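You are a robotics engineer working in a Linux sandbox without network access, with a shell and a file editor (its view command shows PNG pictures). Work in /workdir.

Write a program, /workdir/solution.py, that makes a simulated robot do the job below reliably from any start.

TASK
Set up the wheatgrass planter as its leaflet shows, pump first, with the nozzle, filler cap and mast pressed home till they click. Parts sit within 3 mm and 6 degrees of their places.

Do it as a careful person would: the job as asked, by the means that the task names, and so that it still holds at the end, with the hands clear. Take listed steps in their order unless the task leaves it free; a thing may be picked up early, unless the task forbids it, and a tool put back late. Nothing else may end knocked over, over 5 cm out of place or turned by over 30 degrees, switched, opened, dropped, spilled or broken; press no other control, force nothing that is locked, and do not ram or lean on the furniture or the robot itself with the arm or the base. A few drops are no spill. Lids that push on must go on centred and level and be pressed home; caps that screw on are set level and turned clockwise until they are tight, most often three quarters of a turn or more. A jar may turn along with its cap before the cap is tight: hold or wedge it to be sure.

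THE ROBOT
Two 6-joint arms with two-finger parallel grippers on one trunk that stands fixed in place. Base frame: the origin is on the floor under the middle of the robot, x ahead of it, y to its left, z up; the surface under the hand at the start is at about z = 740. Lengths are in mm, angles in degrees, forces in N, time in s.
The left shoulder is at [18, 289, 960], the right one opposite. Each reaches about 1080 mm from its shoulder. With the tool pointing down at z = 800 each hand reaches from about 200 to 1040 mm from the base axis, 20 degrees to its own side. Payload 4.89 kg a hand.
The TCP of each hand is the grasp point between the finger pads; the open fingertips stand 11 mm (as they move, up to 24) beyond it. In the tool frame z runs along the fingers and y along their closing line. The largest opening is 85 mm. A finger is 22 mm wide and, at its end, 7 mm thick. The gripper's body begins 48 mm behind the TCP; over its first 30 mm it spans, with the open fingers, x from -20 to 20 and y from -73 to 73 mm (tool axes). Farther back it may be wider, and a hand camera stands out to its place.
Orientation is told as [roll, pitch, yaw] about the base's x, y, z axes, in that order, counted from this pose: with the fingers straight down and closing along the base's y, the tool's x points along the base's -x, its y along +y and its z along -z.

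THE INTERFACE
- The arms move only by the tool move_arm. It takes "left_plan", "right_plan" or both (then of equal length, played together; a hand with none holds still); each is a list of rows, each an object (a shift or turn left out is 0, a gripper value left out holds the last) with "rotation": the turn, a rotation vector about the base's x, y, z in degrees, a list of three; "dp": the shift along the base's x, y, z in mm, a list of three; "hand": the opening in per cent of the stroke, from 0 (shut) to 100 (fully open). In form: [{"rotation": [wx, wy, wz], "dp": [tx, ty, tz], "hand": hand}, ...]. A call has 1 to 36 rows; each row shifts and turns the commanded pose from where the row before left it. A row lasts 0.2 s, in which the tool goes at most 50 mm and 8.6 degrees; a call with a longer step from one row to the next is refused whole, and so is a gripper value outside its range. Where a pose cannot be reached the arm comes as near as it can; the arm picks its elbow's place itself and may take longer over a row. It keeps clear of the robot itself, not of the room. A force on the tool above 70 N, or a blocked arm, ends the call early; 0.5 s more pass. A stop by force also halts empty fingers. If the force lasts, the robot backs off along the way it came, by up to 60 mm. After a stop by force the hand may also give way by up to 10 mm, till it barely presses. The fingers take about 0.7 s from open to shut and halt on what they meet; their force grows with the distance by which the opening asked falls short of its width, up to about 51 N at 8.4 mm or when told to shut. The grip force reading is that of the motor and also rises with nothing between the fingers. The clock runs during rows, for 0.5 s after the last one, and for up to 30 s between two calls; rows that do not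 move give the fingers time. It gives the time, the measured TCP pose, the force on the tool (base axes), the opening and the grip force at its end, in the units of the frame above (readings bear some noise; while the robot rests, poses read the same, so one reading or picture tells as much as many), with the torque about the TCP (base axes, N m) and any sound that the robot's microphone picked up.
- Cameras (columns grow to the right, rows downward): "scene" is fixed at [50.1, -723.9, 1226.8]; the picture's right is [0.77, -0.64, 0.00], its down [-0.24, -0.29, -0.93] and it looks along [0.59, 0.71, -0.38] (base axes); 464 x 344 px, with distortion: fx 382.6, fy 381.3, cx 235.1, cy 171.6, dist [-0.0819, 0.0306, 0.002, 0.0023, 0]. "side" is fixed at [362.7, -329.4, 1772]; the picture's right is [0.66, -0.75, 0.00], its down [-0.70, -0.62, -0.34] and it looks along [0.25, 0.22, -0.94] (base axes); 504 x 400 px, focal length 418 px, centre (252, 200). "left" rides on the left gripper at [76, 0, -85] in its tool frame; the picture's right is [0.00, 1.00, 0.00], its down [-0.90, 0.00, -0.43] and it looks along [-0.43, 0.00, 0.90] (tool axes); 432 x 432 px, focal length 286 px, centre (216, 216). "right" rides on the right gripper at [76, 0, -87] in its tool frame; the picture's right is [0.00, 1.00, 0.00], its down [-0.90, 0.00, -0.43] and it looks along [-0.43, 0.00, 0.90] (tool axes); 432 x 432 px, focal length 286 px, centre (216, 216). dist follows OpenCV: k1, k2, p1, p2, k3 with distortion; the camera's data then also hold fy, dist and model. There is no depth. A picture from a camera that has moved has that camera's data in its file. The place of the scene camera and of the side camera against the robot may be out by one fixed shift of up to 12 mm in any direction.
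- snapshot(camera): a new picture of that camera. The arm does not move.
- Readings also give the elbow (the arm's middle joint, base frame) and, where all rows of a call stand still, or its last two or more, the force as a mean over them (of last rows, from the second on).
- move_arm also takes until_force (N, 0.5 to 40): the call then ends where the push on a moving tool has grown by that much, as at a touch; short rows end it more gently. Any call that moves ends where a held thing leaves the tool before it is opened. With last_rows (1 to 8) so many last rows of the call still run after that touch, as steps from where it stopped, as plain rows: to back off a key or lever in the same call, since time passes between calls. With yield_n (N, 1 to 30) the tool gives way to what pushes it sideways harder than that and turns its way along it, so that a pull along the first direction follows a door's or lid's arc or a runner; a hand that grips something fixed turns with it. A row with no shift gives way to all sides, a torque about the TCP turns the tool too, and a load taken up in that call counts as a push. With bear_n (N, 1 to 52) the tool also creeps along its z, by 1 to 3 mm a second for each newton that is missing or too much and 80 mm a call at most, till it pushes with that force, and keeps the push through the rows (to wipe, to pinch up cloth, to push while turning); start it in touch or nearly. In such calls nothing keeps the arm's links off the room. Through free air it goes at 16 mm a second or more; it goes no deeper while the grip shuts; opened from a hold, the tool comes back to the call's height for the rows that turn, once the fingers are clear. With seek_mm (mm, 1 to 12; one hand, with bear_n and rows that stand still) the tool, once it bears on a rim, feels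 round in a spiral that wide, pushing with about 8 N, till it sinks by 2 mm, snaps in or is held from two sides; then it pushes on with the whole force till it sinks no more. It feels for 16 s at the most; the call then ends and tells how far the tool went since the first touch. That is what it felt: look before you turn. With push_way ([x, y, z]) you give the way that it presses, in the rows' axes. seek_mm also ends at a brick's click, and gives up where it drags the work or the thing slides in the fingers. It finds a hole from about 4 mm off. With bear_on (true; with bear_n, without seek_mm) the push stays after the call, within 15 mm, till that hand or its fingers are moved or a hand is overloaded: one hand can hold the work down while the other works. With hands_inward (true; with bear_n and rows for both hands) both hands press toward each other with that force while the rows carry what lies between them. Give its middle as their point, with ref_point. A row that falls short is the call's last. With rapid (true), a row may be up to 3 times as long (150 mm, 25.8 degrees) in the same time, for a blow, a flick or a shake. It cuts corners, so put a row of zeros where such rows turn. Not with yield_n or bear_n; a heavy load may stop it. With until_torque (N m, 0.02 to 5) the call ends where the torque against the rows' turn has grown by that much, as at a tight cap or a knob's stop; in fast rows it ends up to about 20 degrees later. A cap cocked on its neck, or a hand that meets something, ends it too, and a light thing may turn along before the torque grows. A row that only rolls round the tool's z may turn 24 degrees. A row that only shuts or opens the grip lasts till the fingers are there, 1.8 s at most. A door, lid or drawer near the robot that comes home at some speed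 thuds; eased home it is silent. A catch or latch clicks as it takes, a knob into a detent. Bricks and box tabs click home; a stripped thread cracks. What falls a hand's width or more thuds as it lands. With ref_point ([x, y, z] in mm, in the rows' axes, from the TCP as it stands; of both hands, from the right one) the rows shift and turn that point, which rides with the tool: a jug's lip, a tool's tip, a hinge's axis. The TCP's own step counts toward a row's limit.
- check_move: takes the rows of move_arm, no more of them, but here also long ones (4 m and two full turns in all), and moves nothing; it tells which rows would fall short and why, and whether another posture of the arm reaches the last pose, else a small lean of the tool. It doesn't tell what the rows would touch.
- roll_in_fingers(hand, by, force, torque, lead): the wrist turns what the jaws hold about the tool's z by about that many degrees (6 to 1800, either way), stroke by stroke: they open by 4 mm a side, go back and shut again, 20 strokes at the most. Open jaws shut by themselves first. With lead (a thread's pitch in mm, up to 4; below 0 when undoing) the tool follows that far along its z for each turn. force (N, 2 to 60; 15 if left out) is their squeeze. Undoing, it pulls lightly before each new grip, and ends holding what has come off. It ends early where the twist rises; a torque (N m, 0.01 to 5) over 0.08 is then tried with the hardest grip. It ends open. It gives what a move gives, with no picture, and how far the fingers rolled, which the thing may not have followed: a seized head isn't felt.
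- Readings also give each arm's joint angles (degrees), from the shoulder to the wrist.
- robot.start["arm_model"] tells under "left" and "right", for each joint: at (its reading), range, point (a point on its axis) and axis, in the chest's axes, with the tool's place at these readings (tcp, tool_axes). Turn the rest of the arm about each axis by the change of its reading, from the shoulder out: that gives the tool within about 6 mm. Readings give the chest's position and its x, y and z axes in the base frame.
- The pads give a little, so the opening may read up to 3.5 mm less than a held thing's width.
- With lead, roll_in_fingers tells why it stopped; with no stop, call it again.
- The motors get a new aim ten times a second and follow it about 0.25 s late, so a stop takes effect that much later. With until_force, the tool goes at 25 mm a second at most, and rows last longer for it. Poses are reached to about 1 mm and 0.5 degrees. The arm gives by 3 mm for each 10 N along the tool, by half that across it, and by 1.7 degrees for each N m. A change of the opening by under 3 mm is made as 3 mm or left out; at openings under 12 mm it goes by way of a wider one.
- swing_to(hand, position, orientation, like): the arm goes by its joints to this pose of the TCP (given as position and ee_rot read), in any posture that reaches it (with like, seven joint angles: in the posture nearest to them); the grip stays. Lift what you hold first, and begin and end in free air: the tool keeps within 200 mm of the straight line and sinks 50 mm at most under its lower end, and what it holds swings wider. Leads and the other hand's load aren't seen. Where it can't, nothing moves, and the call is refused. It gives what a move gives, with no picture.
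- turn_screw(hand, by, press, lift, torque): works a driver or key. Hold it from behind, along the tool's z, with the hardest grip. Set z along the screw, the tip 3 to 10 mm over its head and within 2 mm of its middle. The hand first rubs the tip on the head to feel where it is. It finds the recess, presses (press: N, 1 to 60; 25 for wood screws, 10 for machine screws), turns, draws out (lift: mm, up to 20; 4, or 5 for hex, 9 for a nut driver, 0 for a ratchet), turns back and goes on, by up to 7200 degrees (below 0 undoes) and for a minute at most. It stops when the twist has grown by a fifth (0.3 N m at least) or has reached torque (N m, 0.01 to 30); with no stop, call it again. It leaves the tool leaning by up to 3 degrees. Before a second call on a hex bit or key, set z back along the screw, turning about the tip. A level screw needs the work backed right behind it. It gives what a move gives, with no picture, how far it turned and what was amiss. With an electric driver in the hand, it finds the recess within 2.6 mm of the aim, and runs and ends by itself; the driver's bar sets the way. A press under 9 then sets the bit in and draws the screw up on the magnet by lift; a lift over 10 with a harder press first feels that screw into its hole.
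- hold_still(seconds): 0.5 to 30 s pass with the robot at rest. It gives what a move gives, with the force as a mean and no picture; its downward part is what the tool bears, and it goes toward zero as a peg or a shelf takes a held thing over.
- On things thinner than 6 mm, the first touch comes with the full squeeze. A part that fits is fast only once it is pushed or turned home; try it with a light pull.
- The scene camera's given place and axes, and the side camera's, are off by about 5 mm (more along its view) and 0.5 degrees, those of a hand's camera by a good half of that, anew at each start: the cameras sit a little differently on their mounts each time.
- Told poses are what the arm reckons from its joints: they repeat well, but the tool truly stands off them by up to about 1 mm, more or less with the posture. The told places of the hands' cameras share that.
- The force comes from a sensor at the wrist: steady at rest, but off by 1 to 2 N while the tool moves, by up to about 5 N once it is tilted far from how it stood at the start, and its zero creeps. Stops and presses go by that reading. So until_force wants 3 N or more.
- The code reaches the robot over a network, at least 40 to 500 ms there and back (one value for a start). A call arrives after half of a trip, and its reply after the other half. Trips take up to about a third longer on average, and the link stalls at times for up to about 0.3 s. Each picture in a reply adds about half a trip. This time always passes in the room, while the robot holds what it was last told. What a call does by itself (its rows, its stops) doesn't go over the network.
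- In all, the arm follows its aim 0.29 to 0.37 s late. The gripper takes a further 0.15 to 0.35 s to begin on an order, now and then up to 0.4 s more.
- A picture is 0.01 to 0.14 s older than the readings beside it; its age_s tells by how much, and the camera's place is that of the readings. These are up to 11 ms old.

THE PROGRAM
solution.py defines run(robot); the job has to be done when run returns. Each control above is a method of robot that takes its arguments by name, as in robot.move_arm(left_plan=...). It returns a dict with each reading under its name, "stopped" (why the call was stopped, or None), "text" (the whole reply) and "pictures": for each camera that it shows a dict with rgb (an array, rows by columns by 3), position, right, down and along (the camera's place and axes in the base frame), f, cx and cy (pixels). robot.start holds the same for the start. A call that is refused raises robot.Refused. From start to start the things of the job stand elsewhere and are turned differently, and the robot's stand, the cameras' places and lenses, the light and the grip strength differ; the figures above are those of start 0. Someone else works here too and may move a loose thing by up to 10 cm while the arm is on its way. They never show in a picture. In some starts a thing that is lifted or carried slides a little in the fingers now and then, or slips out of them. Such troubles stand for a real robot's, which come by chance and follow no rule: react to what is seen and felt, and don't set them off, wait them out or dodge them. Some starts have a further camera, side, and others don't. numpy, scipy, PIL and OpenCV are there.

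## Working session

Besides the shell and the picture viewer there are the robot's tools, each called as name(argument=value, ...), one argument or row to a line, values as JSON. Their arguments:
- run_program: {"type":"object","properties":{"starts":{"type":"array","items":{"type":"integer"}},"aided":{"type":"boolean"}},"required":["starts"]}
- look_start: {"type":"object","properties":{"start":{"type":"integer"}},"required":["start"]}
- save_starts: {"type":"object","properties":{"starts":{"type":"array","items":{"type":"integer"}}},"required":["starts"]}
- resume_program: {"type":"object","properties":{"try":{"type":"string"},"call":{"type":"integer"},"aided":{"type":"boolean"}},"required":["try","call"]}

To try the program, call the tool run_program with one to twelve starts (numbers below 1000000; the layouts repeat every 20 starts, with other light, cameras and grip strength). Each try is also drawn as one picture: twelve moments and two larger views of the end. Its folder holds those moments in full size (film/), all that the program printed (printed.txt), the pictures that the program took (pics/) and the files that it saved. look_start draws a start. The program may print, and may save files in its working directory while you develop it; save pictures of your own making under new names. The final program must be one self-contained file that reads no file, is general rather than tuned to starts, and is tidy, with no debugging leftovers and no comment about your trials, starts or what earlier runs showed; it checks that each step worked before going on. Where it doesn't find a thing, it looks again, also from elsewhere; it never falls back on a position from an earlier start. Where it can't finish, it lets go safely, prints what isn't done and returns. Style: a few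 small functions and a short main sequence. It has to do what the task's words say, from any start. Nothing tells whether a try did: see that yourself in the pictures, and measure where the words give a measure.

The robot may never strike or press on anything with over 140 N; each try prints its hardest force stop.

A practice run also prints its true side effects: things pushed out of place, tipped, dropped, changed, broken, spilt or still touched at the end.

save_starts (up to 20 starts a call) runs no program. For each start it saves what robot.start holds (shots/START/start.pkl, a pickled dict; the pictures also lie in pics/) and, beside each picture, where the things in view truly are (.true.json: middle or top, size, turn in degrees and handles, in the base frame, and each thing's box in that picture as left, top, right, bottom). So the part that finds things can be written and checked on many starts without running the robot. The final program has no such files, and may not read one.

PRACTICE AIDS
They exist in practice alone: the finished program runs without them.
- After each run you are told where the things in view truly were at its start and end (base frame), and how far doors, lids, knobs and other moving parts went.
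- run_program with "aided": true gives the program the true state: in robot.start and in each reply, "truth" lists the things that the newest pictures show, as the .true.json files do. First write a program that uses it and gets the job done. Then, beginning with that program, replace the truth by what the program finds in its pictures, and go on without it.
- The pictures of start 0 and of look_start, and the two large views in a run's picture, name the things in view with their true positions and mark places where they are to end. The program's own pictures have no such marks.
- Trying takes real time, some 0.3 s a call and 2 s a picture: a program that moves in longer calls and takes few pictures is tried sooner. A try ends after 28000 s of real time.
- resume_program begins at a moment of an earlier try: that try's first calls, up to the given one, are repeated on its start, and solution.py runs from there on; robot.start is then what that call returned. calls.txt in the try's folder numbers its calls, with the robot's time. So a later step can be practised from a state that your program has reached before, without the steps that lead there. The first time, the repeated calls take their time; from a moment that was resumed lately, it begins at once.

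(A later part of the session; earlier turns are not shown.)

```bash
cd /workdir && sed -n 296,380p src/d_job.py; cat src/c_arm.py
```

```text
    def lookouts(self, near):
        """Pictures to search, each set with its area: around a place, around the planter, the whole table."""
        if near is not None:
            yield self.look_around(near), around(near, 160)
        ring = (-10, -150), (170, -150), (170, 150), (-10, 150)
        yield self.look_around(self.room.tank, ring), around(self.room.tank, 240)
        for again in (True, False):
            arms = sorted(self.arms, key=lambda arm: arm is not self.arm)
            yield [view for arm in arms for view in self.sweep(arm, again)], TABLE

    def find(self, name, near=None):
        """Looks for a missing part, and for those near it that are no longer as they stood."""
        room = self.room
        for views, area in self.lookouts(near):
            for other in [part for part in room.loose if near is not None and apart(part.at, near) < 110]:
                if score(other.shape, other.at, views) < .3:
                    room.loose.remove(other)
                    room.loose.append(room.spot(other.name, around(other.at, 110), views) or other)
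            part = room.spot(name, area, views)
            if part:
                room.loose.append(part)
                return part
            if near is not None:
                room.ghosts.append(Part(name, near))
        raise Trouble(f'the {name} is not to be seen')

    def refind(self, part, view):
        """Updates a part's pose from a close picture; tells whether it is there."""
        room, views = self.room, part.views + [view]
        if part.views and not room.within(part.points().mean(0)):
            views = room.beside_planter(views)
        bases = stances(part.name, part.points()[:, 2].min(), fallen=bool(part.views))
        area = around(part.at, 14) if part.upright else around(pose(part.points().mean(0)), part.kind.height)
        others = [other for other in room.parts() if other.name == part.name and other is not part]
        for value, at in search(part.name, bases, area, views, 1, lambda points: covered(others, points)):
            seen = Part(part.name, at)
            hidden = views[-1].sees(view.project(seen.points())).mean() < .3
            note(f'  {part.name} close', round(value, 2), (at - part.at)[:2, 3].round(1), round(tilt_of(at)), 'hidden' if hidden else '')
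            if value > .6 if hidden else value > .45 and score(seen.shape, at, views[-1:]) > .25:
                part.at, part.views = at, part.views and part.views + [view]
                return True
        return False

    def sight_planter(self, views, may_search=True):
        """Updates the planter's pose; if it is not where it stood, it is looked for."""
        room = self.room
        shape = np.vstack([RIM, placed(DECK_TOP, pose(UP * 62))]) if room.decked else RIM
        views = [view.without([part.under(room.tank).points() for part in room.fitted[3:]] + self.carried(view.hand))
                 for view in views]
        tries = [room.tank]
        if not may_search:
            shifts = np.stack(np.meshgrid(np.arange(-120, 121, 6), np.arange(-120, 121, 6), [0.]), -1).reshape(-1, 3)
            for yaw in range(-32, 33, 4):
                turned = moved(room.tank, turn=(0, 0, yaw))
                tries.append(moved(turned, shifts[scores(placed(shape[::4], turned), shifts, views, 5).argmax()]))
        fits = [fit(shape, at, views, LEVEL, (4, 2, 1.2) if may_search else (8, 4, 2, 1.2)) for at in tries]
        value, at = max(((score(shape, at, views), at) for at in fits), key=lambda hit: hit[0])
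        note(f'  planter {value:.2f}', (at - room.tank)[:2, 3].round(1), round(yaw_of(at), 1))
        if value > .35:
            room.tank = at
        elif may_search:
            self.sight_planter(self.look_around(room.tank), False)
        else:
            raise Trouble('the planter is not to be seen')

    def sight_hole(self, name, view):
        """Corrects the aim by a narrow hole's own edge, since the deck has play, and by the float's tip."""
        arm, views = self.arm, [view.without(self.carried(view.hand))]
        hole = fit(NARROW[name], self.room.tank, views, LEVEL[:2])
        note(f'  hole {score(NARROW[name], hole, views):.2f}', (hole - self.room.tank)[:2, 3].round(1))
        if score(NARROW[name], hole, views) > .5:
            self.room.tank = hole
        if name == 'float':
            tip = fit(STEM, arm.at @ arm.load.at, [view], LEVEL[:2])
            note(f'  tip {score(STEM, tip, [view]):.2f}', (tip - arm.at @ arm.load.at)[:2, 3].round(1))
            if score(STEM, tip, [view]) > .4:
                arm.load.at = np.linalg.inv(arm.at) @ tip

    def carried(self, hand):
        return [self.arm.load.under(hand).points()] if self.arm.load else []

    # ------------------------------------------------------------ picking

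    def seatings(self, arm, load, seat):


# ---------------------------------------------------------------- the arms

class Blocked(Trouble):
    """The hand did not get where it was sent."""


class Dropped(Trouble):
    """The part has left the fingers."""

    def __init__(self, part):
        super().__init__(f'the {part.name} slipped out of the fingers')
        self.at = part.at


def rows_along(path):
    return [{'dp': (b[:3, 3] - a[:3, 3]).tolist(),
             'rotation': Rotation.from_matrix(b[:3, :3] @ a[:3, :3].T).as_rotvec(degrees=True).tolist()}
            for a, b in zip(path, path[1:])]


class Arm:
    """One arm with its hand and camera. The hand's pose has z up and its camera towards -x."""
    STRETCH = 808

    def __init__(self, robot, side):
        self.robot, self.side = robot, side
        self.sign = 1 if side == 'left' else -1
        self.base = np.add(robot.start['chest position'], robot.start['arm_model'][side]['point'][0])
        self.mount = np.zeros(6)
        self.load = None        # the part in the fingers, with its pose in the hand's frame
        self.clicked = False
        self.read(robot.start)
        self.aim = self.at

    def read(self, reply):
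        self.at = pose(reply[self.side + '_position'])
        self.at[:3, :3] = Rotation.from_euler('xyz', reply[self.side + '_ee_rot'], degrees=True).as_matrix()
        self.opening, self.force = reply[self.side + '_grip_width'], reply[self.side + '_ft_force'][2]
        self.stopped = reply.get('stopped')
        self.gripping = reply[self.side + '_finger_force'] > 3
        self.clicked |= any(sound in str(reply.get('heard')) for sound in ('snap', 'click'))

    def look(self):
        picture = self.robot.snapshot(camera=self.side)['pictures'][self.side]
        return View(picture, self.at, self.opening, self.mount)

    def wrist(self, at):
        """The wrist's bearing from the shoulder, the arm's stretch and the wrist's height over the hand."""
        offset = at[:3, 3] + 242 * at[:3, 2] - self.base
        level = max(np.hypot(*offset[:2]), 140)
        bearing = np.arctan2(offset[1], offset[0]) + self.sign * np.arcsin(133 / level)
        lean = np.arctan2(at[0, 2] * np.cos(bearing) + at[1, 2] * np.sin(bearing), at[2, 2])
        out, up = np.sqrt(level ** 2 - 133 ** 2) - 100 * np.cos(lean), offset[2] + 100 * np.sin(lean)
        return np.degrees(bearing), np.hypot(out, up), min(up, offset[2]) + self.base[2] - at[2, 3]

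    def winding(self, at):
        """The hand's yaw as the last joint reaches it."""
        bearing = self.wrist(at)[0]
        return bearing + wrap(yaw_of(at) - bearing)

    def reaches(self, at):
        bearing, stretch, height = self.wrist(at)
        return stretch < self.STRETCH and height > 130 and abs(wrap(yaw_of(at) - bearing)) < 165

    def confirms(self, at):
        """Whether the robot, too, finds a pose with a leaning hand within reach."""
        if tilt_of(at) < 10:
            return True
        path = self.between(self.aim, self.drawn_in(moved(at, UP * 120)), np.linspace(0, 1, 8)) + [at]
        return 'every row is in reach' in self.robot.check_move(**{self.side + '_plan': rows_along(path)})['text']

    def drawn_in(self, at):
        """The pose, brought towards the shoulder as far as it is beyond reach."""
        while self.wrist(at)[1] > self.STRETCH:
            at = moved(at, unit((self.base - at[:3, 3]) * (1, 1, 0)) * 3)
        return at

    def between(self, start, goal, shares):
        """Poses on the way from one to another, turning the way that the last joint allows."""
        ends = np.array([[*at[:3, 3], self.winding(at),
                          *Rotation.from_matrix((at @ pose(yaw=-yaw_of(at)))[:3, :3]).as_rotvec(degrees=True)]
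                         for at in (start, goal)])
        return [pose(values[:3], values[3], values[4:]) for values in ends[0] + np.outer(shares, ends[1] - ends[0])]

    def rows(self, *goals):
        """Rows that lead through the goals, easing into and out of each stretch."""
        path, stride = [self.aim], 30 if self.load else 45
        for goal in goals:
            start = path[-1]
            turn = abs(self.winding(goal) - self.winding(start)) + 70 * np.linalg.norm(goal[:3, 2] - start[:3, 2])
            count = int(1.5 * max(np.linalg.norm(goal[:3, 3] - start[:3, 3]) / stride, turn / 8)) + 1
            shares = np.arange(1, count + 1) / count
            path += self.between(start, goal, shares ** 2 * (3 - 2 * shares))
        return rows_along(path)

    def play(self, rows, **options):
        """Plays rows; tells whether they were cut short."""
        for first in range(0, len(rows), 36):
            reply = self.robot.move_arm(**{self.side + '_plan': rows[first:first + 36]}, **options)
            self.read(reply)
            for row in rows[first:first + 36]:
                self.aim = moved(self.aim, row.get('dp', (0, 0, 0)), row.get('rotation', (0, 0, 0)))
            short = bool(self.stopped) or not close_to(self.aim, self.at, 4, 3)
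            if short or 'bear_n' in options:
                self.aim = moved(self.at, -UP * .3 * max(self.force, 0))    # the arm gives under a load
            if self.load and ('left the tool' in str(self.stopped) or not self.gripping):
                load, self.load = self.load, None
                raise Dropped(load.under(self.at))
            if short:
                return True
        return False

    def move(self, *goals, opening=None, **options):
        rows = self.rows(*goals)
        if opening is not None:
            rows[0]['hand'] = min(opening / .85, 100)
        if self.play(rows, **options) and close_to(self.at, goals[-1], 25, 10) and 'force' not in str(self.stopped):
            self.play(self.rows(goals[-1]), until_force=8)
        if not close_to(self.at, goals[-1], 5, 4):
            raise Blocked(f'the {self.side} arm did not get where it was sent')

    def rise(self, height):
        if height > self.at[2, 3]:
            self.move(self.drawn_in(moved(self.aim, UP * (height - self.aim[2, 3]))))

    def lower(self, depth, force=5):
        """Goes down by a depth at most, and tells whether it touched something on the way."""
        count = int(depth / 4) + 1
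        return self.play([{'dp': [0, 0, -depth / count]}] * count, until_force=force)

    def press(self, force):
        self.play([{}] * 16, bear_n=force, push_way=[0, 0, -1])
        self.play(self.rows(self.at))

    def open_to(self, opening):
        self.load = None
        self.play([{'hand': min(opening / .85, 100)}])
```

```bash
cd /workdir && cat src/a_shapes.py
```

```text
"""Sets up the wheatgrass planter as its leaflet shows.

The hand cameras are calibrated on the deck. Every part is then found by its outline, taken,
checked in the fingers, set in its place by touch and checked once more. Lengths are in mm,
angles in degrees; poses are 4 x 4 matrices in the base frame.
"""
from contextlib import suppress
from copy import copy
from dataclasses import dataclass, field

import cv2
import numpy as np
from scipy.optimize import least_squares
from scipy.spatial.transform import Rotation

UP = np.array([0., 0., 1.])


class Trouble(Exception):
    """A step did not work."""


# ---------------------------------------------------------------- poses

def pose(position=(0, 0, 0), yaw=0., turn=(0, 0, 0)):
    """The pose at a position, turned by yaw and then by a rotation vector."""
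    matrix = np.eye(4)
    rotation = Rotation.from_rotvec(turn, degrees=True) * Rotation.from_euler('z', yaw, degrees=True)
    matrix[:3, :3], matrix[:3, 3] = rotation.as_matrix(), position
    return matrix


def moved(at, shift=(0, 0, 0), turn=(0, 0, 0)):
    """A pose shifted and turned about its own origin, along the base's axes."""
    matrix = pose(turn=turn) @ at
    matrix[:3, 3] = at[:3, 3] + shift
    return matrix


def apply(at, points):
    return np.asarray(points) @ at[:3, :3].T + at[:3, 3]


def yaw_of(at):
    return np.degrees(np.arctan2(at[1, 0] - at[0, 1], at[0, 0] + at[1, 1]))


def tilt_of(at):
    return np.degrees(np.arccos(np.clip(at[2, 2], -1, 1)))


def angle_between(a, b):
    return np.degrees(np.arccos(np.clip(((a[:3, :3] * b[:3, :3]).sum() - 1) / 2, -1, 1)))


def wrap(angle, period=360):
    return (angle + period / 2) % period - period / 2


def apart(a, b):
    """The level distance between two poses."""
    return np.linalg.norm(a[:2, 3] - b[:2, 3])


def close_to(a, b, distance, angle):
    return np.linalg.norm(a[:3, 3] - b[:3, 3]) < distance and angle_between(a, b) < angle


def unit(vectors):
    return vectors / np.maximum(np.linalg.norm(vectors, axis=-1, keepdims=True), 1e-9)


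# ---------------------------------------------------------------- shapes
# A shape is a table of points on a thing's edges. Each row holds a point, the normals of the two
# faces that meet there and the thing's tone. A point lies on the outline seen by a camera if just
# one of its two faces looks at that camera.

# Colours are logarithms: brightness, red against green and yellow against blue. For each tone:
# the mix of these that falls at its outline, a clear fall, its usual hue, the spread of the hue,
# its range of brightness, and whether a gleam may turn the fall into a rise.
TONES = {
    'black': (-1, 0, 0, .25, 0, 0, .08, -9, -.1, 0),
    'glossy': (-1, 0, 0, .25, 0, 0, .08, -9, .1, 1),
    'shiny': (-1, 0, 0, .25, 0, 0, .15, -9, 9, 1),
    'white': (1, 0, 0, .18, 0, 0, .18, -.25, 9, 0),
    'clear': (.12, -1, -1, .06, -.06, -.045, .05, -.7, 9, 0),
    'milky': (1, .67, .33, .22, -.15, -.09, .1, -.7, 9, 0),
    'brown': (-.2, 1, 1, .2, .17, .21, .06, -9, .3, 0),
    'red': (0, 1, .5, .4, .95, .58, .12, -9, 9, 0),
    'yellow': (.4, 0, 1, .25, .14, 1.05, .12, -9, 9, 0),
    'blue': (0, -.5, -1, .3, -.42, -.74, .1, -9, 9, 0),
    'teal': (0, -1, -.5, .3, -.77, -.4, .12, -9, 9, 0),
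}
TONE_TABLE = np.array(list(TONES.values()), np.float32)


def edge_rows(points, first, second, tone):
    points, first, second = np.broadcast_arrays(points, first, second)
    index = np.full((len(points), 1), list(TONES).index(tone))
    return np.hstack([points, unit(first), unit(second), index])


def lathe(profile, tone, walls=(), at=(0, 0), hole=False, count=28):
    """A convex round body (or a round hole) from (radius, height) pairs listed from below.

    walls numbers the stretches of the profile that are true surfaces.
    """
    def ring(radius, height, shift=0.):
        angle = (np.arange(count) + shift) * 2 * np.pi / count
        return np.stack([radius * np.cos(angle), radius * np.sin(angle), np.full(count, height)], 1)

    steps = np.diff(np.array(profile, float), axis=0)
    faces = [(0, -1)] + [(-dz if hole else dz, -dr) for dr, dz in steps] + [(0, 1)]
    rows = [edge_rows(ring(*corner), ring(*faces[i]), ring(*faces[i + 1]), tone)
            for i, corner in enumerate(profile)]
    for i in walls:
        count_along = max(1, int(steps[i, 1] / 6))
        for share in (np.arange(count_along) + .5) / count_along:
            rows.append(edge_rows(ring(*(profile[i] + share * steps[i])), ring(*faces[i + 1], -.5),
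                                  ring(*faces[i + 1], .5), tone))
    rows = np.vstack(rows)
    rows[:, :2] += at
    return rows


def block(size, heights, tone, at=(0, 0), flat=False, corner=2.):
    """A box between two heights; a flat one is just its top face, seen against anything."""
    half = np.array([size[0], size[1], heights[1] - heights[0]]) / 2
    middle, axes, rows = np.array([*at, np.mean(heights)]), np.eye(3), []
    for along, a, b in ((0, 1, 2), (1, 0, 2), (2, 0, 1))[:2 if flat else 3]:
        reach = max(half[along] - corner, 0)
        offsets = np.linspace(-reach, reach, int(np.clip(reach / 2, 1, 20)) + 1)[:, None] * axes[along]
        for first in (axes[a], -axes[a]):
            for second in (axes[b], -axes[b])[:1 if flat else 2]:
                normals = (UP + first / 5, first / 5 - UP) if flat else (first, second)
                rows.append(edge_rows(middle + (first + second) * half + offsets, *normals, tone))
    return np.vstack(rows)


def between_heights(shape, low, high):
    return shape[(shape[:, 2] >= low) & (shape[:, 2] <= high)]


def tube(radii, heights, tone):
    """The flanks of a round body, without its end faces."""
    return between_heights(lathe(list(zip(radii, heights)), tone, [0]), heights[0] + 1, heights[1] - 1)


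def placed(shape, at):
    turn = at[:3, :3].T
    return np.hstack([apply(at, shape[:, :3]), shape[:, 3:6] @ turn, shape[:, 6:9] @ turn, shape[:, 9:]])


# ---------------------------------------------------------------- the kit
# The planter's frame: x to its back, y to its left, z up from the table under the tank's middle.
# A part's frame is parallel to that, with the origin under the part.

POT_HOLES = [(14, -96), (14, -32), (14, 32), (14, 96)]
CAP_HOLE, FLOAT_HOLE, CRADLE, SOCKET, HANDLE = (-32, 64), (-32, -64), (-24, 0), (69, 0), (-32, 0)

BOSS = block((26, 36), (0, 70), 'white', SOCKET, flat=True)
BRIM = block((112, 280), (0, 70), 'white', flat=True, corner=4)
RIM = np.vstack([BRIM, BOSS[BOSS[:, 0] > 60], block((15, 25.4), (0, 67.7), 'black', SOCKET, flat=True)])
HOLES = {at: lathe([(radius, 0), (radius, 8)], 'teal', at=at, hole=True)
         for at, radius in {CAP_HOLE: 10.5, FLOAT_HOLE: 8.6, **dict.fromkeys(POT_HOLES, 17.5)}.items()}
DECK, DECK_TOP = (np.vstack([block((102, 270), (0, 8), 'teal', flat=flat, corner=4), *HOLES.values()])
                  for flat in (False, True))
LEAFLET = placed(block((297, 421), (-1, 0), 'white', (148.5, 0), flat=True), pose(turn=(0, -60, 0)))
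SLEEVE, SLEEVE_TOP = (block((20.5, 28.7), (0, 21.5), 'white', flat=flat) for flat in (False, True))
HOOD_HOLE = block((10.3, 18.4), (0, 21.4), 'black', flat=True)
HOOD = np.vstack([block((43.6, 219.2), (1, 16), 'white', (-55.2, 0), corner=9), SLEEVE[SLEEVE[:, 0] > -8], HOOD_HOLE])
PUMP = block((25.1, 35.7), (0, 25.8), 'glossy')
NOZZLE = lathe([(9, 0), (10.75, 13), (10.75, 18.5), (8.6, 21.5)], 'blue', walls=[1])
POT = lathe([(13.1, 0), (22.8, 30), (22.8, 33.3), (17, 43.2)], 'shiny')
MOUTH = lathe([(14, 43.1), (14, 43.2)], 'black')
POD = lathe([(9.4, 0), (12.6, 47.8)], 'brown', walls=[0])
DOME_PROFILE = [(20.4, 0), (21, 24.2), (15.2, 31), (8, 34)]
DOME = lathe(DOME_PROFILE, 'clear', walls=[0, 1])
FLOAT_HEAD = lathe([(11.15, 38.7), (11.15, 52.6)], 'red', walls=[0])
STEM = between_heights(lathe([(8, 0), (8, 38)], 'white', walls=[0]), 0, 37)
CAP_HEAD = lathe([(13.8, 7.9), (13.8, 21.3)], 'yellow', walls=[0])
PLUG = between_heights(lathe([(10, 0), (10, 8)], 'yellow', walls=[0]), 0, 7)
SHAFT = block((14, 24), (0, 142.4), 'shiny')
TENON = block((10, 18), (142.4, 162.2), 'black')
HOLDER = block((48, 48), (0, 6), 'black', corner=6)


@dataclass
class Kind:
    """How a part looks and how it is handled."""
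    shape: np.ndarray
    spots: list             # points in it, each with the tone there
    height: float
    width: float = 0        # between the fingers
    grip: tuple = (0, 0, 0)  # where the fingertips go
    squeeze: float = 3      # by how much the opening asked falls short of the width
    entry: float = 0        # how far over its seat it first can touch
    nudge: float = 9        # the push that it gets if it catches on its way in
    clicks: bool = False
    period: int = 0         # it looks the same after this turn; 0 if it is round
    step: float = 4         # the grid on which it is searched for
    sway: int = 180         # how far it may stand turned


KINDS = {
    'deck': Kind(DECK, [((*HANDLE, 30), 'teal'), ((0, 125, 8), 'teal'), ((0, -125, 8), 'teal')],
                 30, 44, (*HANDLE, 12), 10, 8, period=360, step=8),
    'tank': Kind(RIM, [((*SOCKET, 68), 'black')], 70, period=360, step=7, sway=25),
    'leaflet': Kind(LEAFLET, [((2, -200, 3), 'white'), ((2, 200, 3), 'white')], 0, period=360, step=8, sway=15),
    'holder': Kind(np.vstack([TENON, HOLDER]), [((0, 0, 157), 'black')], 162, period=180),
    'mast': Kind(np.vstack([TENON, between_heights(SHAFT, 40, 143)]), [((0, 0, 157), 'black')],
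                 162, 24, (0, 0, 105), 9, 44, 14, clicks=True, period=180),
    'hood': Kind(HOOD, [((0, 0, 19), 'black'), ((-55, 60, 16), 'white'), ((-55, -60, 16), 'white')],
                 21, 29, (0, 0, 3), 9, 20, 18, period=360, step=6),
    'pot': Kind(np.vstack([POT, MOUTH]), [((0, 0, 30), 'black')], 43, 34.6, (0, 0, 35), 3, 30),
    'pod': Kind(POD, [((0, 0, 24), 'brown')], 49, 25, (0, 0, 39), 2.5, 40),
    'dome': Kind(DOME, [((0, 0, 18), 'clear')], 34, 41.4, (0, 0, 10), 3, 10),
    'float': Kind(FLOAT_HEAD, [((0, 0, 46), 'red')], 54, 22.4, (0, 0, 41), 8, 38),
    'cap': Kind(CAP_HEAD, [((0, 0, 15), 'yellow')], 23, 28.5, (0, 0, 11), 9, 8, clicks=True),
    'nozzle': Kind(NOZZLE, [((0, 0, 14), 'blue')], 22, 21.4, (0, 0, 7), 9, 10, clicks=True),
    'pump': Kind(PUMP, [((0, 0, 13), 'black')], 38, 36, (0, 0, 12), 6, 6, period=180),
}

# Holds across a part, with their widths, by which it can be brought to a handier place.
CROSSWISE = {'pump': [((0, 0, 12), 26)], 'hood': [((-55, -40, 3), 44), ((-55, 40, 3), 44)]}

# What shows of a part in its seat, where that is not its whole shape.
SEATED = {
    'pump': block((25.1, 35.7), (0, 25.8), 'glossy', flat=True),
    'deck': DECK_TOP,
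    'pot': lathe([(22.8, 30), (22.8, 33.3), (17, 43.2)], 'black'),
    'dome': lathe(DOME_PROFILE, 'milky', walls=[0, 1]),
    'mast': TENON,
    'hood': np.vstack([SLEEVE_TOP[SLEEVE_TOP[:, 0] > -8], HOOD_HOLE]),
}
SEEDS = np.array([(x, y, 48) for x in range(-9, 10) for y in range(-9, 10)])

# The upper edges of the narrow holes, in the planter's frame.
NARROW = {name: placed(between_heights(HOLES[hole], 7, 9), pose(UP * 62))
          for name, hole in (('float', FLOAT_HOLE), ('cap', CAP_HOLE))}

# For a part that has fallen over: the turns about its x and y after which it rests, the heights at
# which it can be taken, and its shape as seen from the side.
FALLEN = {
    'pump': ([(90, 0), (0, 90), (140, 0)], [13], np.vstack([PUMP, tube((4, 4), (25, 39), 'glossy')])),
    'nozzle': ([(0, 84), (0, 180)], [14], np.vstack([NOZZLE, tube((9, 9), (0, 12), 'blue')])),
    'pot': ([(0, 72), (0, 180)], [31, 12], np.vstack([POT, tube((13.1, 16.5), (0, 30), 'shiny'),
                                                      tube((17.2, 17.2), (34, 43), 'shiny')])),
    'pod': ([(0, 86)], [30, 14], POD),
    'dome': ([(0, 90), (0, 180)], [16], DOME),
    'float': ([(0, 85)], [43, 18], np.vstack([FLOAT_HEAD, STEM])),
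    'cap': ([(0, 64), (0, 90), (0, 180)], [14], np.vstack([CAP_HEAD, PLUG])),
    'mast': ([(90, 0), (0, 90)], [105, 70], np.vstack([between_heights(TENON, 143, 163), SHAFT])),
}

# The leaflet's steps: each part and its seat in the planter's frame.
STEPS = [('pump', (*CRADLE, 5)), ('nozzle', (*CRADLE, 33)), ('deck', (0, 0, 62)),
         *[(name, (*hole, height)) for name, height in (('pot', 40), ('pod', 43), ('dome', 73)) for hole in POT_HOLES],
         ('float', (*FLOAT_HOLE, 32)), ('cap', (*CAP_HOLE, 62)), ('mast', (*SOCKET, 27.5)), ('hood', (*SOCKET, 170))]


@dataclass(eq=False)
class Part:
    name: str
    at: np.ndarray
    views: list = field(default_factory=list)   # the pictures in which it was found again

    @property
    def kind(self):
        return KINDS[self.name]

    @property
    def upright(self):
        return tilt_of(self.at) < 30

    @property
    def shape(self):
        return FALLEN[self.name][2] if 30 < tilt_of(self.at) < 150 and self.name in FALLEN else self.kind.shape

    def under(self, frame):
        """The part, with its pose taken as one within a frame."""
        return Part(self.name, frame @ self.at)

    def points(self):
        x, y, _ = self.kind.grip
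        return apply(self.at, np.vstack([self.shape[:, :3], (x, y, 0), (x, y, self.kind.height)]))


def resting(name, turn):
    """The pose of a part that is turned by a rotation vector and rests on the plane z = 0."""
    part = Part(name, pose(turn=turn))
    return moved(part.at, -apply(part.at, part.kind.spots[0][0]) * (1, 1, 0) - UP * part.points()[:, 2].min()
                 if not part.upright else (0, 0, 0))


def fingertip(opening):
    """How far the fingertips stand beyond the TCP."""
    return np.sqrt(57 ** 2 - (opening / 2 - 6) ** 2) - 32.8


def hand_boxes(opening):
    """The hand as boxes (least and greatest x, y, z) in the frame of its pose, z pointing up."""
    gap, tip = opening / 2, -fingertip(opening)
    sides = [(-11, 11, gap, gap + 14, tip, tip + 50), (-19, 19, gap + 2, gap + 24, tip + 40, 50),
             (-19, 19, gap + 2, min(gap + 44, 75), tip + 48, 60)]
    mirrored = [(x0, x1, -y1, -y0, z0, z1) for x0, x1, y0, y1, z0, z1 in sides]
    return np.array(sides + mirrored + [(-20, 20, -73, 73, 48, 80), (-100, 0, -25, 25, 68, 120),
                                        (-45, 45, -45, 45, 78, 250)])


def corners(box):
    return np.array([(x, y, z) for x in box[:2] for y in box[2:4] for z in box[4:]])
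```

```bash
cd /workdir && cat src/b_vision.py; cat fl.py sv.py build.sh
```

```text
# ---------------------------------------------------------------- seeing

TABLE = (265, 1090, -480, 540)      # the least and greatest x and y at which things are looked for


def balanced(rgb):
    """A picture's colours, in which the grey of the table is about zero."""
    image = cv2.GaussianBlur(rgb.astype(np.float32) + 1, (0, 0), .6)
    pixels = cv2.blur(image, (5, 5))[::4, ::4].reshape(-1, 3)
    pixels = pixels[(pixels.min(1) > 45) & (pixels.max(1) < 245)]
    casts, cast = np.log(pixels / pixels[:, 1:2]), np.zeros(3)
    for width in (.3, .15, .08, .05):
        distance = np.abs(casts - cast).max(1)
        grey = distance <= max(width, np.percentile(distance, 5))
        cast = np.median(casts[grey], 0)
    channels = np.log(.1 + .9 * image / np.exp(cast) / np.median(pixels[grey, 1]))
    return (channels @ np.array([(1 / 3, 1, .5), (1 / 3, -1, .5), (1 / 3, 0, -1)])).astype(np.float32)


class View:
    """A picture of a hand's camera, with the pose of the hand at that time."""

    def __init__(self, picture, hand, opening, mount):
        self.hand, self.opening = hand, opening
        self.focal, self.centre = picture['f'], np.array([picture['cx'], picture['cy']])
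        self.told = pose(picture['position'])
        axes = np.stack([picture[axis] for axis in ('right', 'down', 'along')], 1)
        self.told[:3, :3] = Rotation.from_matrix(axes).as_matrix()
        self.image = balanced(picture['rgb'])
        self.detail = self.image - cv2.GaussianBlur(self.image, (0, 0), 4)     # without soft shadows
        self.glare = (cv2.blur(picture['rgb'], (2, 2)).min(2) > 245).astype(np.uint8)
        self.remount(mount)

    def mounted(self, mount):
        return self.told @ pose(mount[:3], turn=mount[3:])

    def remount(self, mount):
        """Corrects the camera's pose by the error of its mount and masks the fingers."""
        self.camera = self.mounted(mount)
        self.free = np.zeros(self.image.shape[:2], np.uint8)
        self.free[2:-2, 2:-2] = 1
        for box in hand_boxes(self.opening)[:7]:
            self.hide(apply(self.hand, corners(box)))

    def hide(self, points):
        hull = cv2.convexHull(self.project(points).round().astype(np.int32))
        cv2.fillConvexPoly(self.free, hull, 0)
        cv2.polylines(self.free, [hull], True, 0, 5)

    def without(self, bodies):
        """The view with some convex bodies, each given by points, masked."""
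        view = copy(self)
        view.free = self.free.copy()
        for points in bodies:
            view.hide(points)
        return view

    def project(self, points, camera=None):
        camera = self.camera if camera is None else camera
        local = (points - camera[:3, 3]) @ camera[:3, :3]
        return self.centre + self.focal * local[..., :2] / np.maximum(local[..., 2:], 15)

    def sees(self, pixels):
        return sample(self.free, pixels) > 0


def sample(image, pixels):
    """An image's values at pixels; zero outside it."""
    count = pixels[..., 0].size
    grid = np.zeros((count // 500 + 1, 500, 2), np.float32)
    grid.reshape(-1, 2)[:count] = pixels.reshape(-1, 2) - .5
    values = cv2.remap(image, grid, None, cv2.INTER_LINEAR)
    return values.reshape(-1, *image.shape[2:])[:count].reshape(pixels.shape[:-1] + image.shape[2:])


def likeness(colours, tones):
    """How well colours match tones (rows of TONE_TABLE), from 0 to 1. Glare may make a hue pale."""
    hue, usual = colours[..., 1:], tones[..., 4:6]
    bleached = (colours[..., 0] > .18) & (usual[..., 1] > 1)    # yellow under a lamp
    depth = np.clip((hue * usual).sum(-1) / ((usual ** 2).sum(-1) + 1e-9), .3 * ~bleached, 1.5)
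    distance = np.linalg.norm(hue - depth[..., None] * usual, axis=-1) / tones[..., 6]
    return np.clip(3 - 2 * distance, 0, 1) * (colours[..., 0] >= tones[..., 7]) * (colours[..., 0] <= tones[..., 8])


def outline(shape, shifts, view):
    """For a shape at many shifts: which shift, point, outward normal and tone of outline points."""
    rays = shifts - view.camera[:3, 3]
    first, second = ((shape[:, :3] * normal).sum(1) + rays @ normal.T
                     for normal in (shape[:, 3:6], shape[:, 6:9]))
    which, row = np.nonzero(first * second < 0)
    normals = unit(np.abs(second[which, row, None]) * shape[row, 3:6]
                   + np.abs(first[which, row, None]) * shape[row, 6:9])
    return which, shape[row, :3] + shifts[which], normals, TONE_TABLE[shape[row, 9].astype(int)]


def falls(image, inner, outer, tones):
    """The fall of each tone between two pixels, as a share of a clear one."""
    fall = ((sample(image, inner) - sample(image, outer)) * tones[..., :3]).sum(-1) / tones[..., 3]
    return np.where(tones[..., 9] > 0, np.abs(fall), fall)


def scores(shape, shifts, views, margin, strict=False):
    """The share of a shape's outline that the views show, for each shift.

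    A strict score counts only edges that are sharp and run along the outline.
    """
    shown, seen = np.zeros((2, len(shifts)))
    for view in views:
        which, points, normals, tones = outline(shape, shifts, view)
        inner, outer = view.project(points - margin * normals), view.project(points + margin * normals)
        if strict:
            middle, along = (inner + outer) / 2, (outer - inner)[:, ::-1] * (.5, -.5)
            fall = 5 * falls(view.detail, inner, outer, tones)
            fall -= 7 * np.abs(falls(view.detail, middle + along, middle - along, tones))
        else:
            fall = falls(view.image, inner, outer, tones)
        fits = likeness(sample(view.image, view.project(points - 2.5 * normals) if strict else inner), tones)
        weight = (view.sees(inner) & view.sees(outer)) * unit(view.camera[:3, 3] - points)[:, 2] ** 3
        weight *= 1 - sample(view.glare, inner) * sample(view.glare, outer)
        weight /= np.bincount(which)[which]
        shown += np.bincount(which, weight * fits * np.clip(fall, 0, 1), len(shifts))
        seen += np.bincount(which, weight, len(shifts))
    return shown / np.maximum(seen, min(.15 * len(views), .6))


def score(shape, at, views):
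    return scores(placed(shape, at), np.zeros((1, 3)), views, 1.3, strict=True)[0]


def edges(shape, view, reach):
    """Outline points with the pixels of the edges found near them, and their normals in the picture."""
    _, points, normals, tones = outline(shape, np.zeros((1, 3)), view)
    pixels, normals = view.project(points), unit(normals @ view.camera[:3, :2])
    widths = np.maximum(reach * view.focal / np.linalg.norm(points - view.camera[:3, 3], axis=1), 2)
    keep = view.sees(pixels + normals * widths[:, None]) & view.sees(pixels - normals * widths[:, None])
    points, pixels, normals, tones, widths = (a[keep] for a in (points, pixels, normals, tones, widths))
    if not len(points):
        return points, pixels, normals
    steps = np.arange(-widths.max() - .25, widths.max() + .5, .25)
    inner, outer = (pixels[:, None] + (steps[:, None] + shift) * normals[:, None] for shift in (-.75, .75))
    fall = falls(view.detail, inner, outer, tones[:, None])
    peaks = (fall >= np.roll(fall, 1, 1)) & (fall >= np.roll(fall, -1, 1)) & (np.abs(steps) < widths[:, None])
    merit = fall * peaks * (1 - .5 * (steps / widths[:, None]) ** 2)
    found = merit.max(1) > .15
    return points[found], (pixels + steps[merit.argmax(1), None] * normals)[found], normals[found]


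def robust(misses, start):
    return least_squares(misses, start, loss='cauchy', f_scale=.6, max_nfev=25).x


LEVEL = np.eye(6)[[0, 1, 5]] * 10
LOOSE = np.eye(6) * 10


def fit(shape, at, views, freedom=LEVEL, reaches=(4, 2, 1.2)):
    """The pose at which a shape's outline lies on the pictures' edges.

    Each row of freedom is a shift and a turn of the size that the pose may be out by.
    """
    def changed(amounts):
        change = amounts @ freedom
        return moved(at, change[:3], change[3:])

    amounts = np.zeros(len(freedom))
    for reach in reaches:
        now = changed(amounts)
        found = [(view, *edges(placed(shape, now), view, reach)) for view in views]

        def misses(trial):
            change = changed(trial) @ np.linalg.inv(now)
            return np.concatenate([((view.project(apply(change, points)) - pixels) * normals).sum(1) / reach
                                   for view, points, pixels, normals in found] + [trial / 2])
        amounts = robust(misses, amounts)
    return changed(amounts)


def shows(views, points, tone, unseen=0):
    """The share of the views in which points have a tone; unseen stands in where there is none."""
    votes, seen = 0, 0
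    for view in views:
        pixels = view.project(points)
        weight = view.sees(pixels) * unit(view.camera[:3, 3] - points)[..., 2] ** 3
        votes, seen = votes + weight * likeness(sample(view.image, pixels), np.array(TONES[tone])), seen + weight
    return (votes + unseen * np.maximum(.1 - seen, 0)) / np.maximum(seen, .1)


def stances(name, height, fallen=False):
    """The ways in which a part may rest at a height, turned finely enough for a search."""
    kind = KINDS[name]
    poses = []
    for turn in [(0, 0)] + (FALLEN[name][0] if fallen and name in FALLEN else []):
        part = Part(name, moved(resting(name, (*turn, 0)), UP * height))
        period = kind.period if np.linalg.norm(turn) % 180 == 0 else 360
        step = min(np.degrees(1.5 * kind.step / np.abs(part.points()[:, :2]).max()), 22.5)
        poses += [pose(yaw=yaw) @ part.at for yaw in np.arange(0, max(period, 1), step) if abs(wrap(yaw)) <= kind.sway]
    return poses


def search(name, bases, area, views, count=1, taken=lambda points: np.zeros(len(points), bool)):
    """The best scores and poses of a part: one of the base poses, shifted within an area."""
    kind = KINDS[name]
    grid = np.meshgrid(np.arange(*area[:2], kind.step), np.arange(*area[2:], kind.step), [0.])
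    grid, hits, sifted = np.stack(grid, -1).reshape(-1, 3), [], {}
    grid = grid[~taken(grid)]
    for base in bases:
        shifts, key = grid, ()
        for point, tone in kind.spots:
            key += tuple(apply(base, point).round())
            if key not in sifted:
                sifted[key] = shifts[shows(views, shifts + apply(base, point), tone, len(key) > 3) > .2]
            shifts = sifted[key]
        shape = placed(Part(name, base).shape, base)
        for rows in (shape[::max(1, len(shape) // 40)], shape):
            rating = scores(rows, shifts, views, kind.step * .85)
            best = np.argsort(-rating)[:max(15, 200 * count // len(bases))]
            shifts, rating = shifts[best], rating[best]
        hits += [(value, moved(base, shift)) for value, shift in zip(rating, shifts)]
    fitted = []
    for tilt in {round(tilt_of(at)) for _, at in hits}:
        for _, at in distinct([hit for hit in hits if round(tilt_of(hit[1])) == tilt], count + 2 + len(views), 6, 35):
            shape = Part(name, at).shape
            at = fit(shape, at, views, LEVEL[:3 if kind.period or tilt % 180 else 2], (kind.step * 1.2, 2.5, 1.5))
            if not taken(apply(at, [kind.spots[0][0]]))[0]:
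                fitted.append((score(shape, at, views) - (.05 if tilt else 0), at))
    return distinct(fitted, count, 20, 360)


def distinct(hits, count, distance, angle):
    """The best scores and poses that differ from each other by a distance or an angle."""
    picked = []
    for value, at in sorted(hits, key=lambda hit: -hit[0]):
        if all(apart(at, other) > distance or angle_between(at, other) > angle for _, other in picked):
            picked.append((value, at))
        if len(picked) == count:
            break
    return picked


def around(at, reach):
    """The part of the table within a reach of a pose."""
    span = np.array([-reach, reach])
    return (*np.clip(at[0, 3] + span, *TABLE[:2]), *np.clip(at[1, 3] + span, *TABLE[2:]))


def cluttered(views, points):
    """Which points of the table's plane no view shows as bare table."""
    bare, seen = np.zeros((2, len(points)))
    for view in views:
        shade = cv2.GaussianBlur(view.image[..., 0], (0, 0), 1)
        sharp = np.hypot(cv2.Sobel(shade, -1, 1, 0), cv2.Sobel(shade, -1, 0, 1)) > .37
        busy = sharp & (view.free > 0)
        busy = cv2.morphologyEx(busy.astype(np.uint8), cv2.MORPH_CLOSE, np.ones((13, 13), np.uint8))
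        pixels = view.project(points)
        weight = view.sees(pixels) * unit(view.camera[:3, 3] - points)[:, 2] ** 3
        bare, seen = bare + weight * (sample(busy, pixels) == 0), seen + weight
    return (seen > 0) & (bare < .25 * seen)


def calibrate(views, deck, rise):
    """The error of a camera's mount and the deck's pose that make all views of the deck agree.

    rise is how far the deck's height may be out.
    """
    def deck_at(values):
        return moved(deck, values[6:9] * (1, 1, rise / 10), (0, 0, values[9]))

    values = np.zeros(10)
    for reach in (14, 10, 7, 4, 2.5, 1.5, 1.5):
        now = deck_at(values)
        found = [(view, *edges(placed(KINDS['deck'].shape, now), view, reach)) for view in views]

        def misses(trial):
            change = deck_at(trial) @ np.linalg.inv(now)
            return np.concatenate(
                [((view.project(apply(change, points), view.mounted(trial[:6])) - pixels) * normals).sum(1) / reach
                 for view, points, pixels, normals in found] + [trial[:3] / 20, trial[3:6] / 2, trial[8:9] / 10])
        values = robust(misses, values)
        for view in views:
            view.remount(values[:6])
    return values[:6], deck_at(values)
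"""fl.py RUN [all]: compact logs of the steps that failed in a drop test"""
import sys,re,glob
def steps(r):
    out=[]
    for l in open(glob.glob(f'/workdir/runs/{r}*')[0]+'/log.txt').read().split('\n'):
        m=re.match(r'([a-z]+) (\(.*\))$',l)
        if m:
            if out and out[-1][0]==l: out[-1][1].append('##')
            else: out.append((l,[]))
        elif out: out[-1][1].append(l)
    return out
def short(L):
    o=[];pic=None
    for l in L:
        l=l.strip()
        if l.startswith('[pic'): pic=l.split()[1]; continue
        if l.startswith(('HELD','planter 0.[7-9]','TESTDROP')) or re.match(r'planter (0\.[6-9]|1)',l) or re.match(r'\[\d+ heard thud; stopped None',l): continue
        l=re.sub(r'\s+',' ',l).replace('((','(').replace('([','[').replace('])',']').replace('[ ','[').replace('., ',' ').replace('.]',']').replace('0.','.').replace('), ',' ').replace('[(','').replace(')]','').replace('; stopped None','').replace('the commanded pose is now the measured one','')
        l=re.sub(r'^spot \w+',f'spot@{pic}',l); l=re.sub(r'^\w+ close',f'cl@{pic}',l); l=re.sub(r'^(touch True|press) \[.* (\S+) ?\]',lambda m:m[1][0]+m[2],l); l=re.sub(r'^held (\S+) (\S+) (\S+)',r'h\2',l)
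        o.append(l)
    return '|'.join(o)
if __name__=='__main__':
    import os
    W=int(os.environ.get('W',1300)); pat=os.environ.get('P','FAILED')
    for r in sys.argv[1:]:
        for name,L in steps(r):
            s=name+' '+short(L)
            if re.search(pat,s): print('==',r,s if len(s)<W else s[:W*2//3]+' ..... '+s[-W//3:])
"""sv.py RUN:n ... -> v/a.png, whole pictures, labelled"""
from dev import *
ims=[];Rs={}
for a in sys.argv[1:]:
    r,ns=a.split(':'); R=Rs.setdefault(r,Run(r))
    for n in ns.split(','):
        im=draw(R.view(int(n)),s=1,mask=False); cv2.putText(im,f'{r[-2:]}:{n}',(5,425),0,.6,(0,255,255),2); ims.append(im)
mont(ims,'v/a.png',int(os.environ.get('C',3)),float(os.environ.get('S',1)))
#!/bin/sh
# note(...) lines are development logging; the final build drops them
cd /workdir; if [ "$1" = final ]; then cat src/[a-y]_*.py | grep -v '^ *note(' > solution.py; else cat src/[a-z]_*.py > solution.py; fi; python3 -m py_compile solution.py && wc -l solution.py
```

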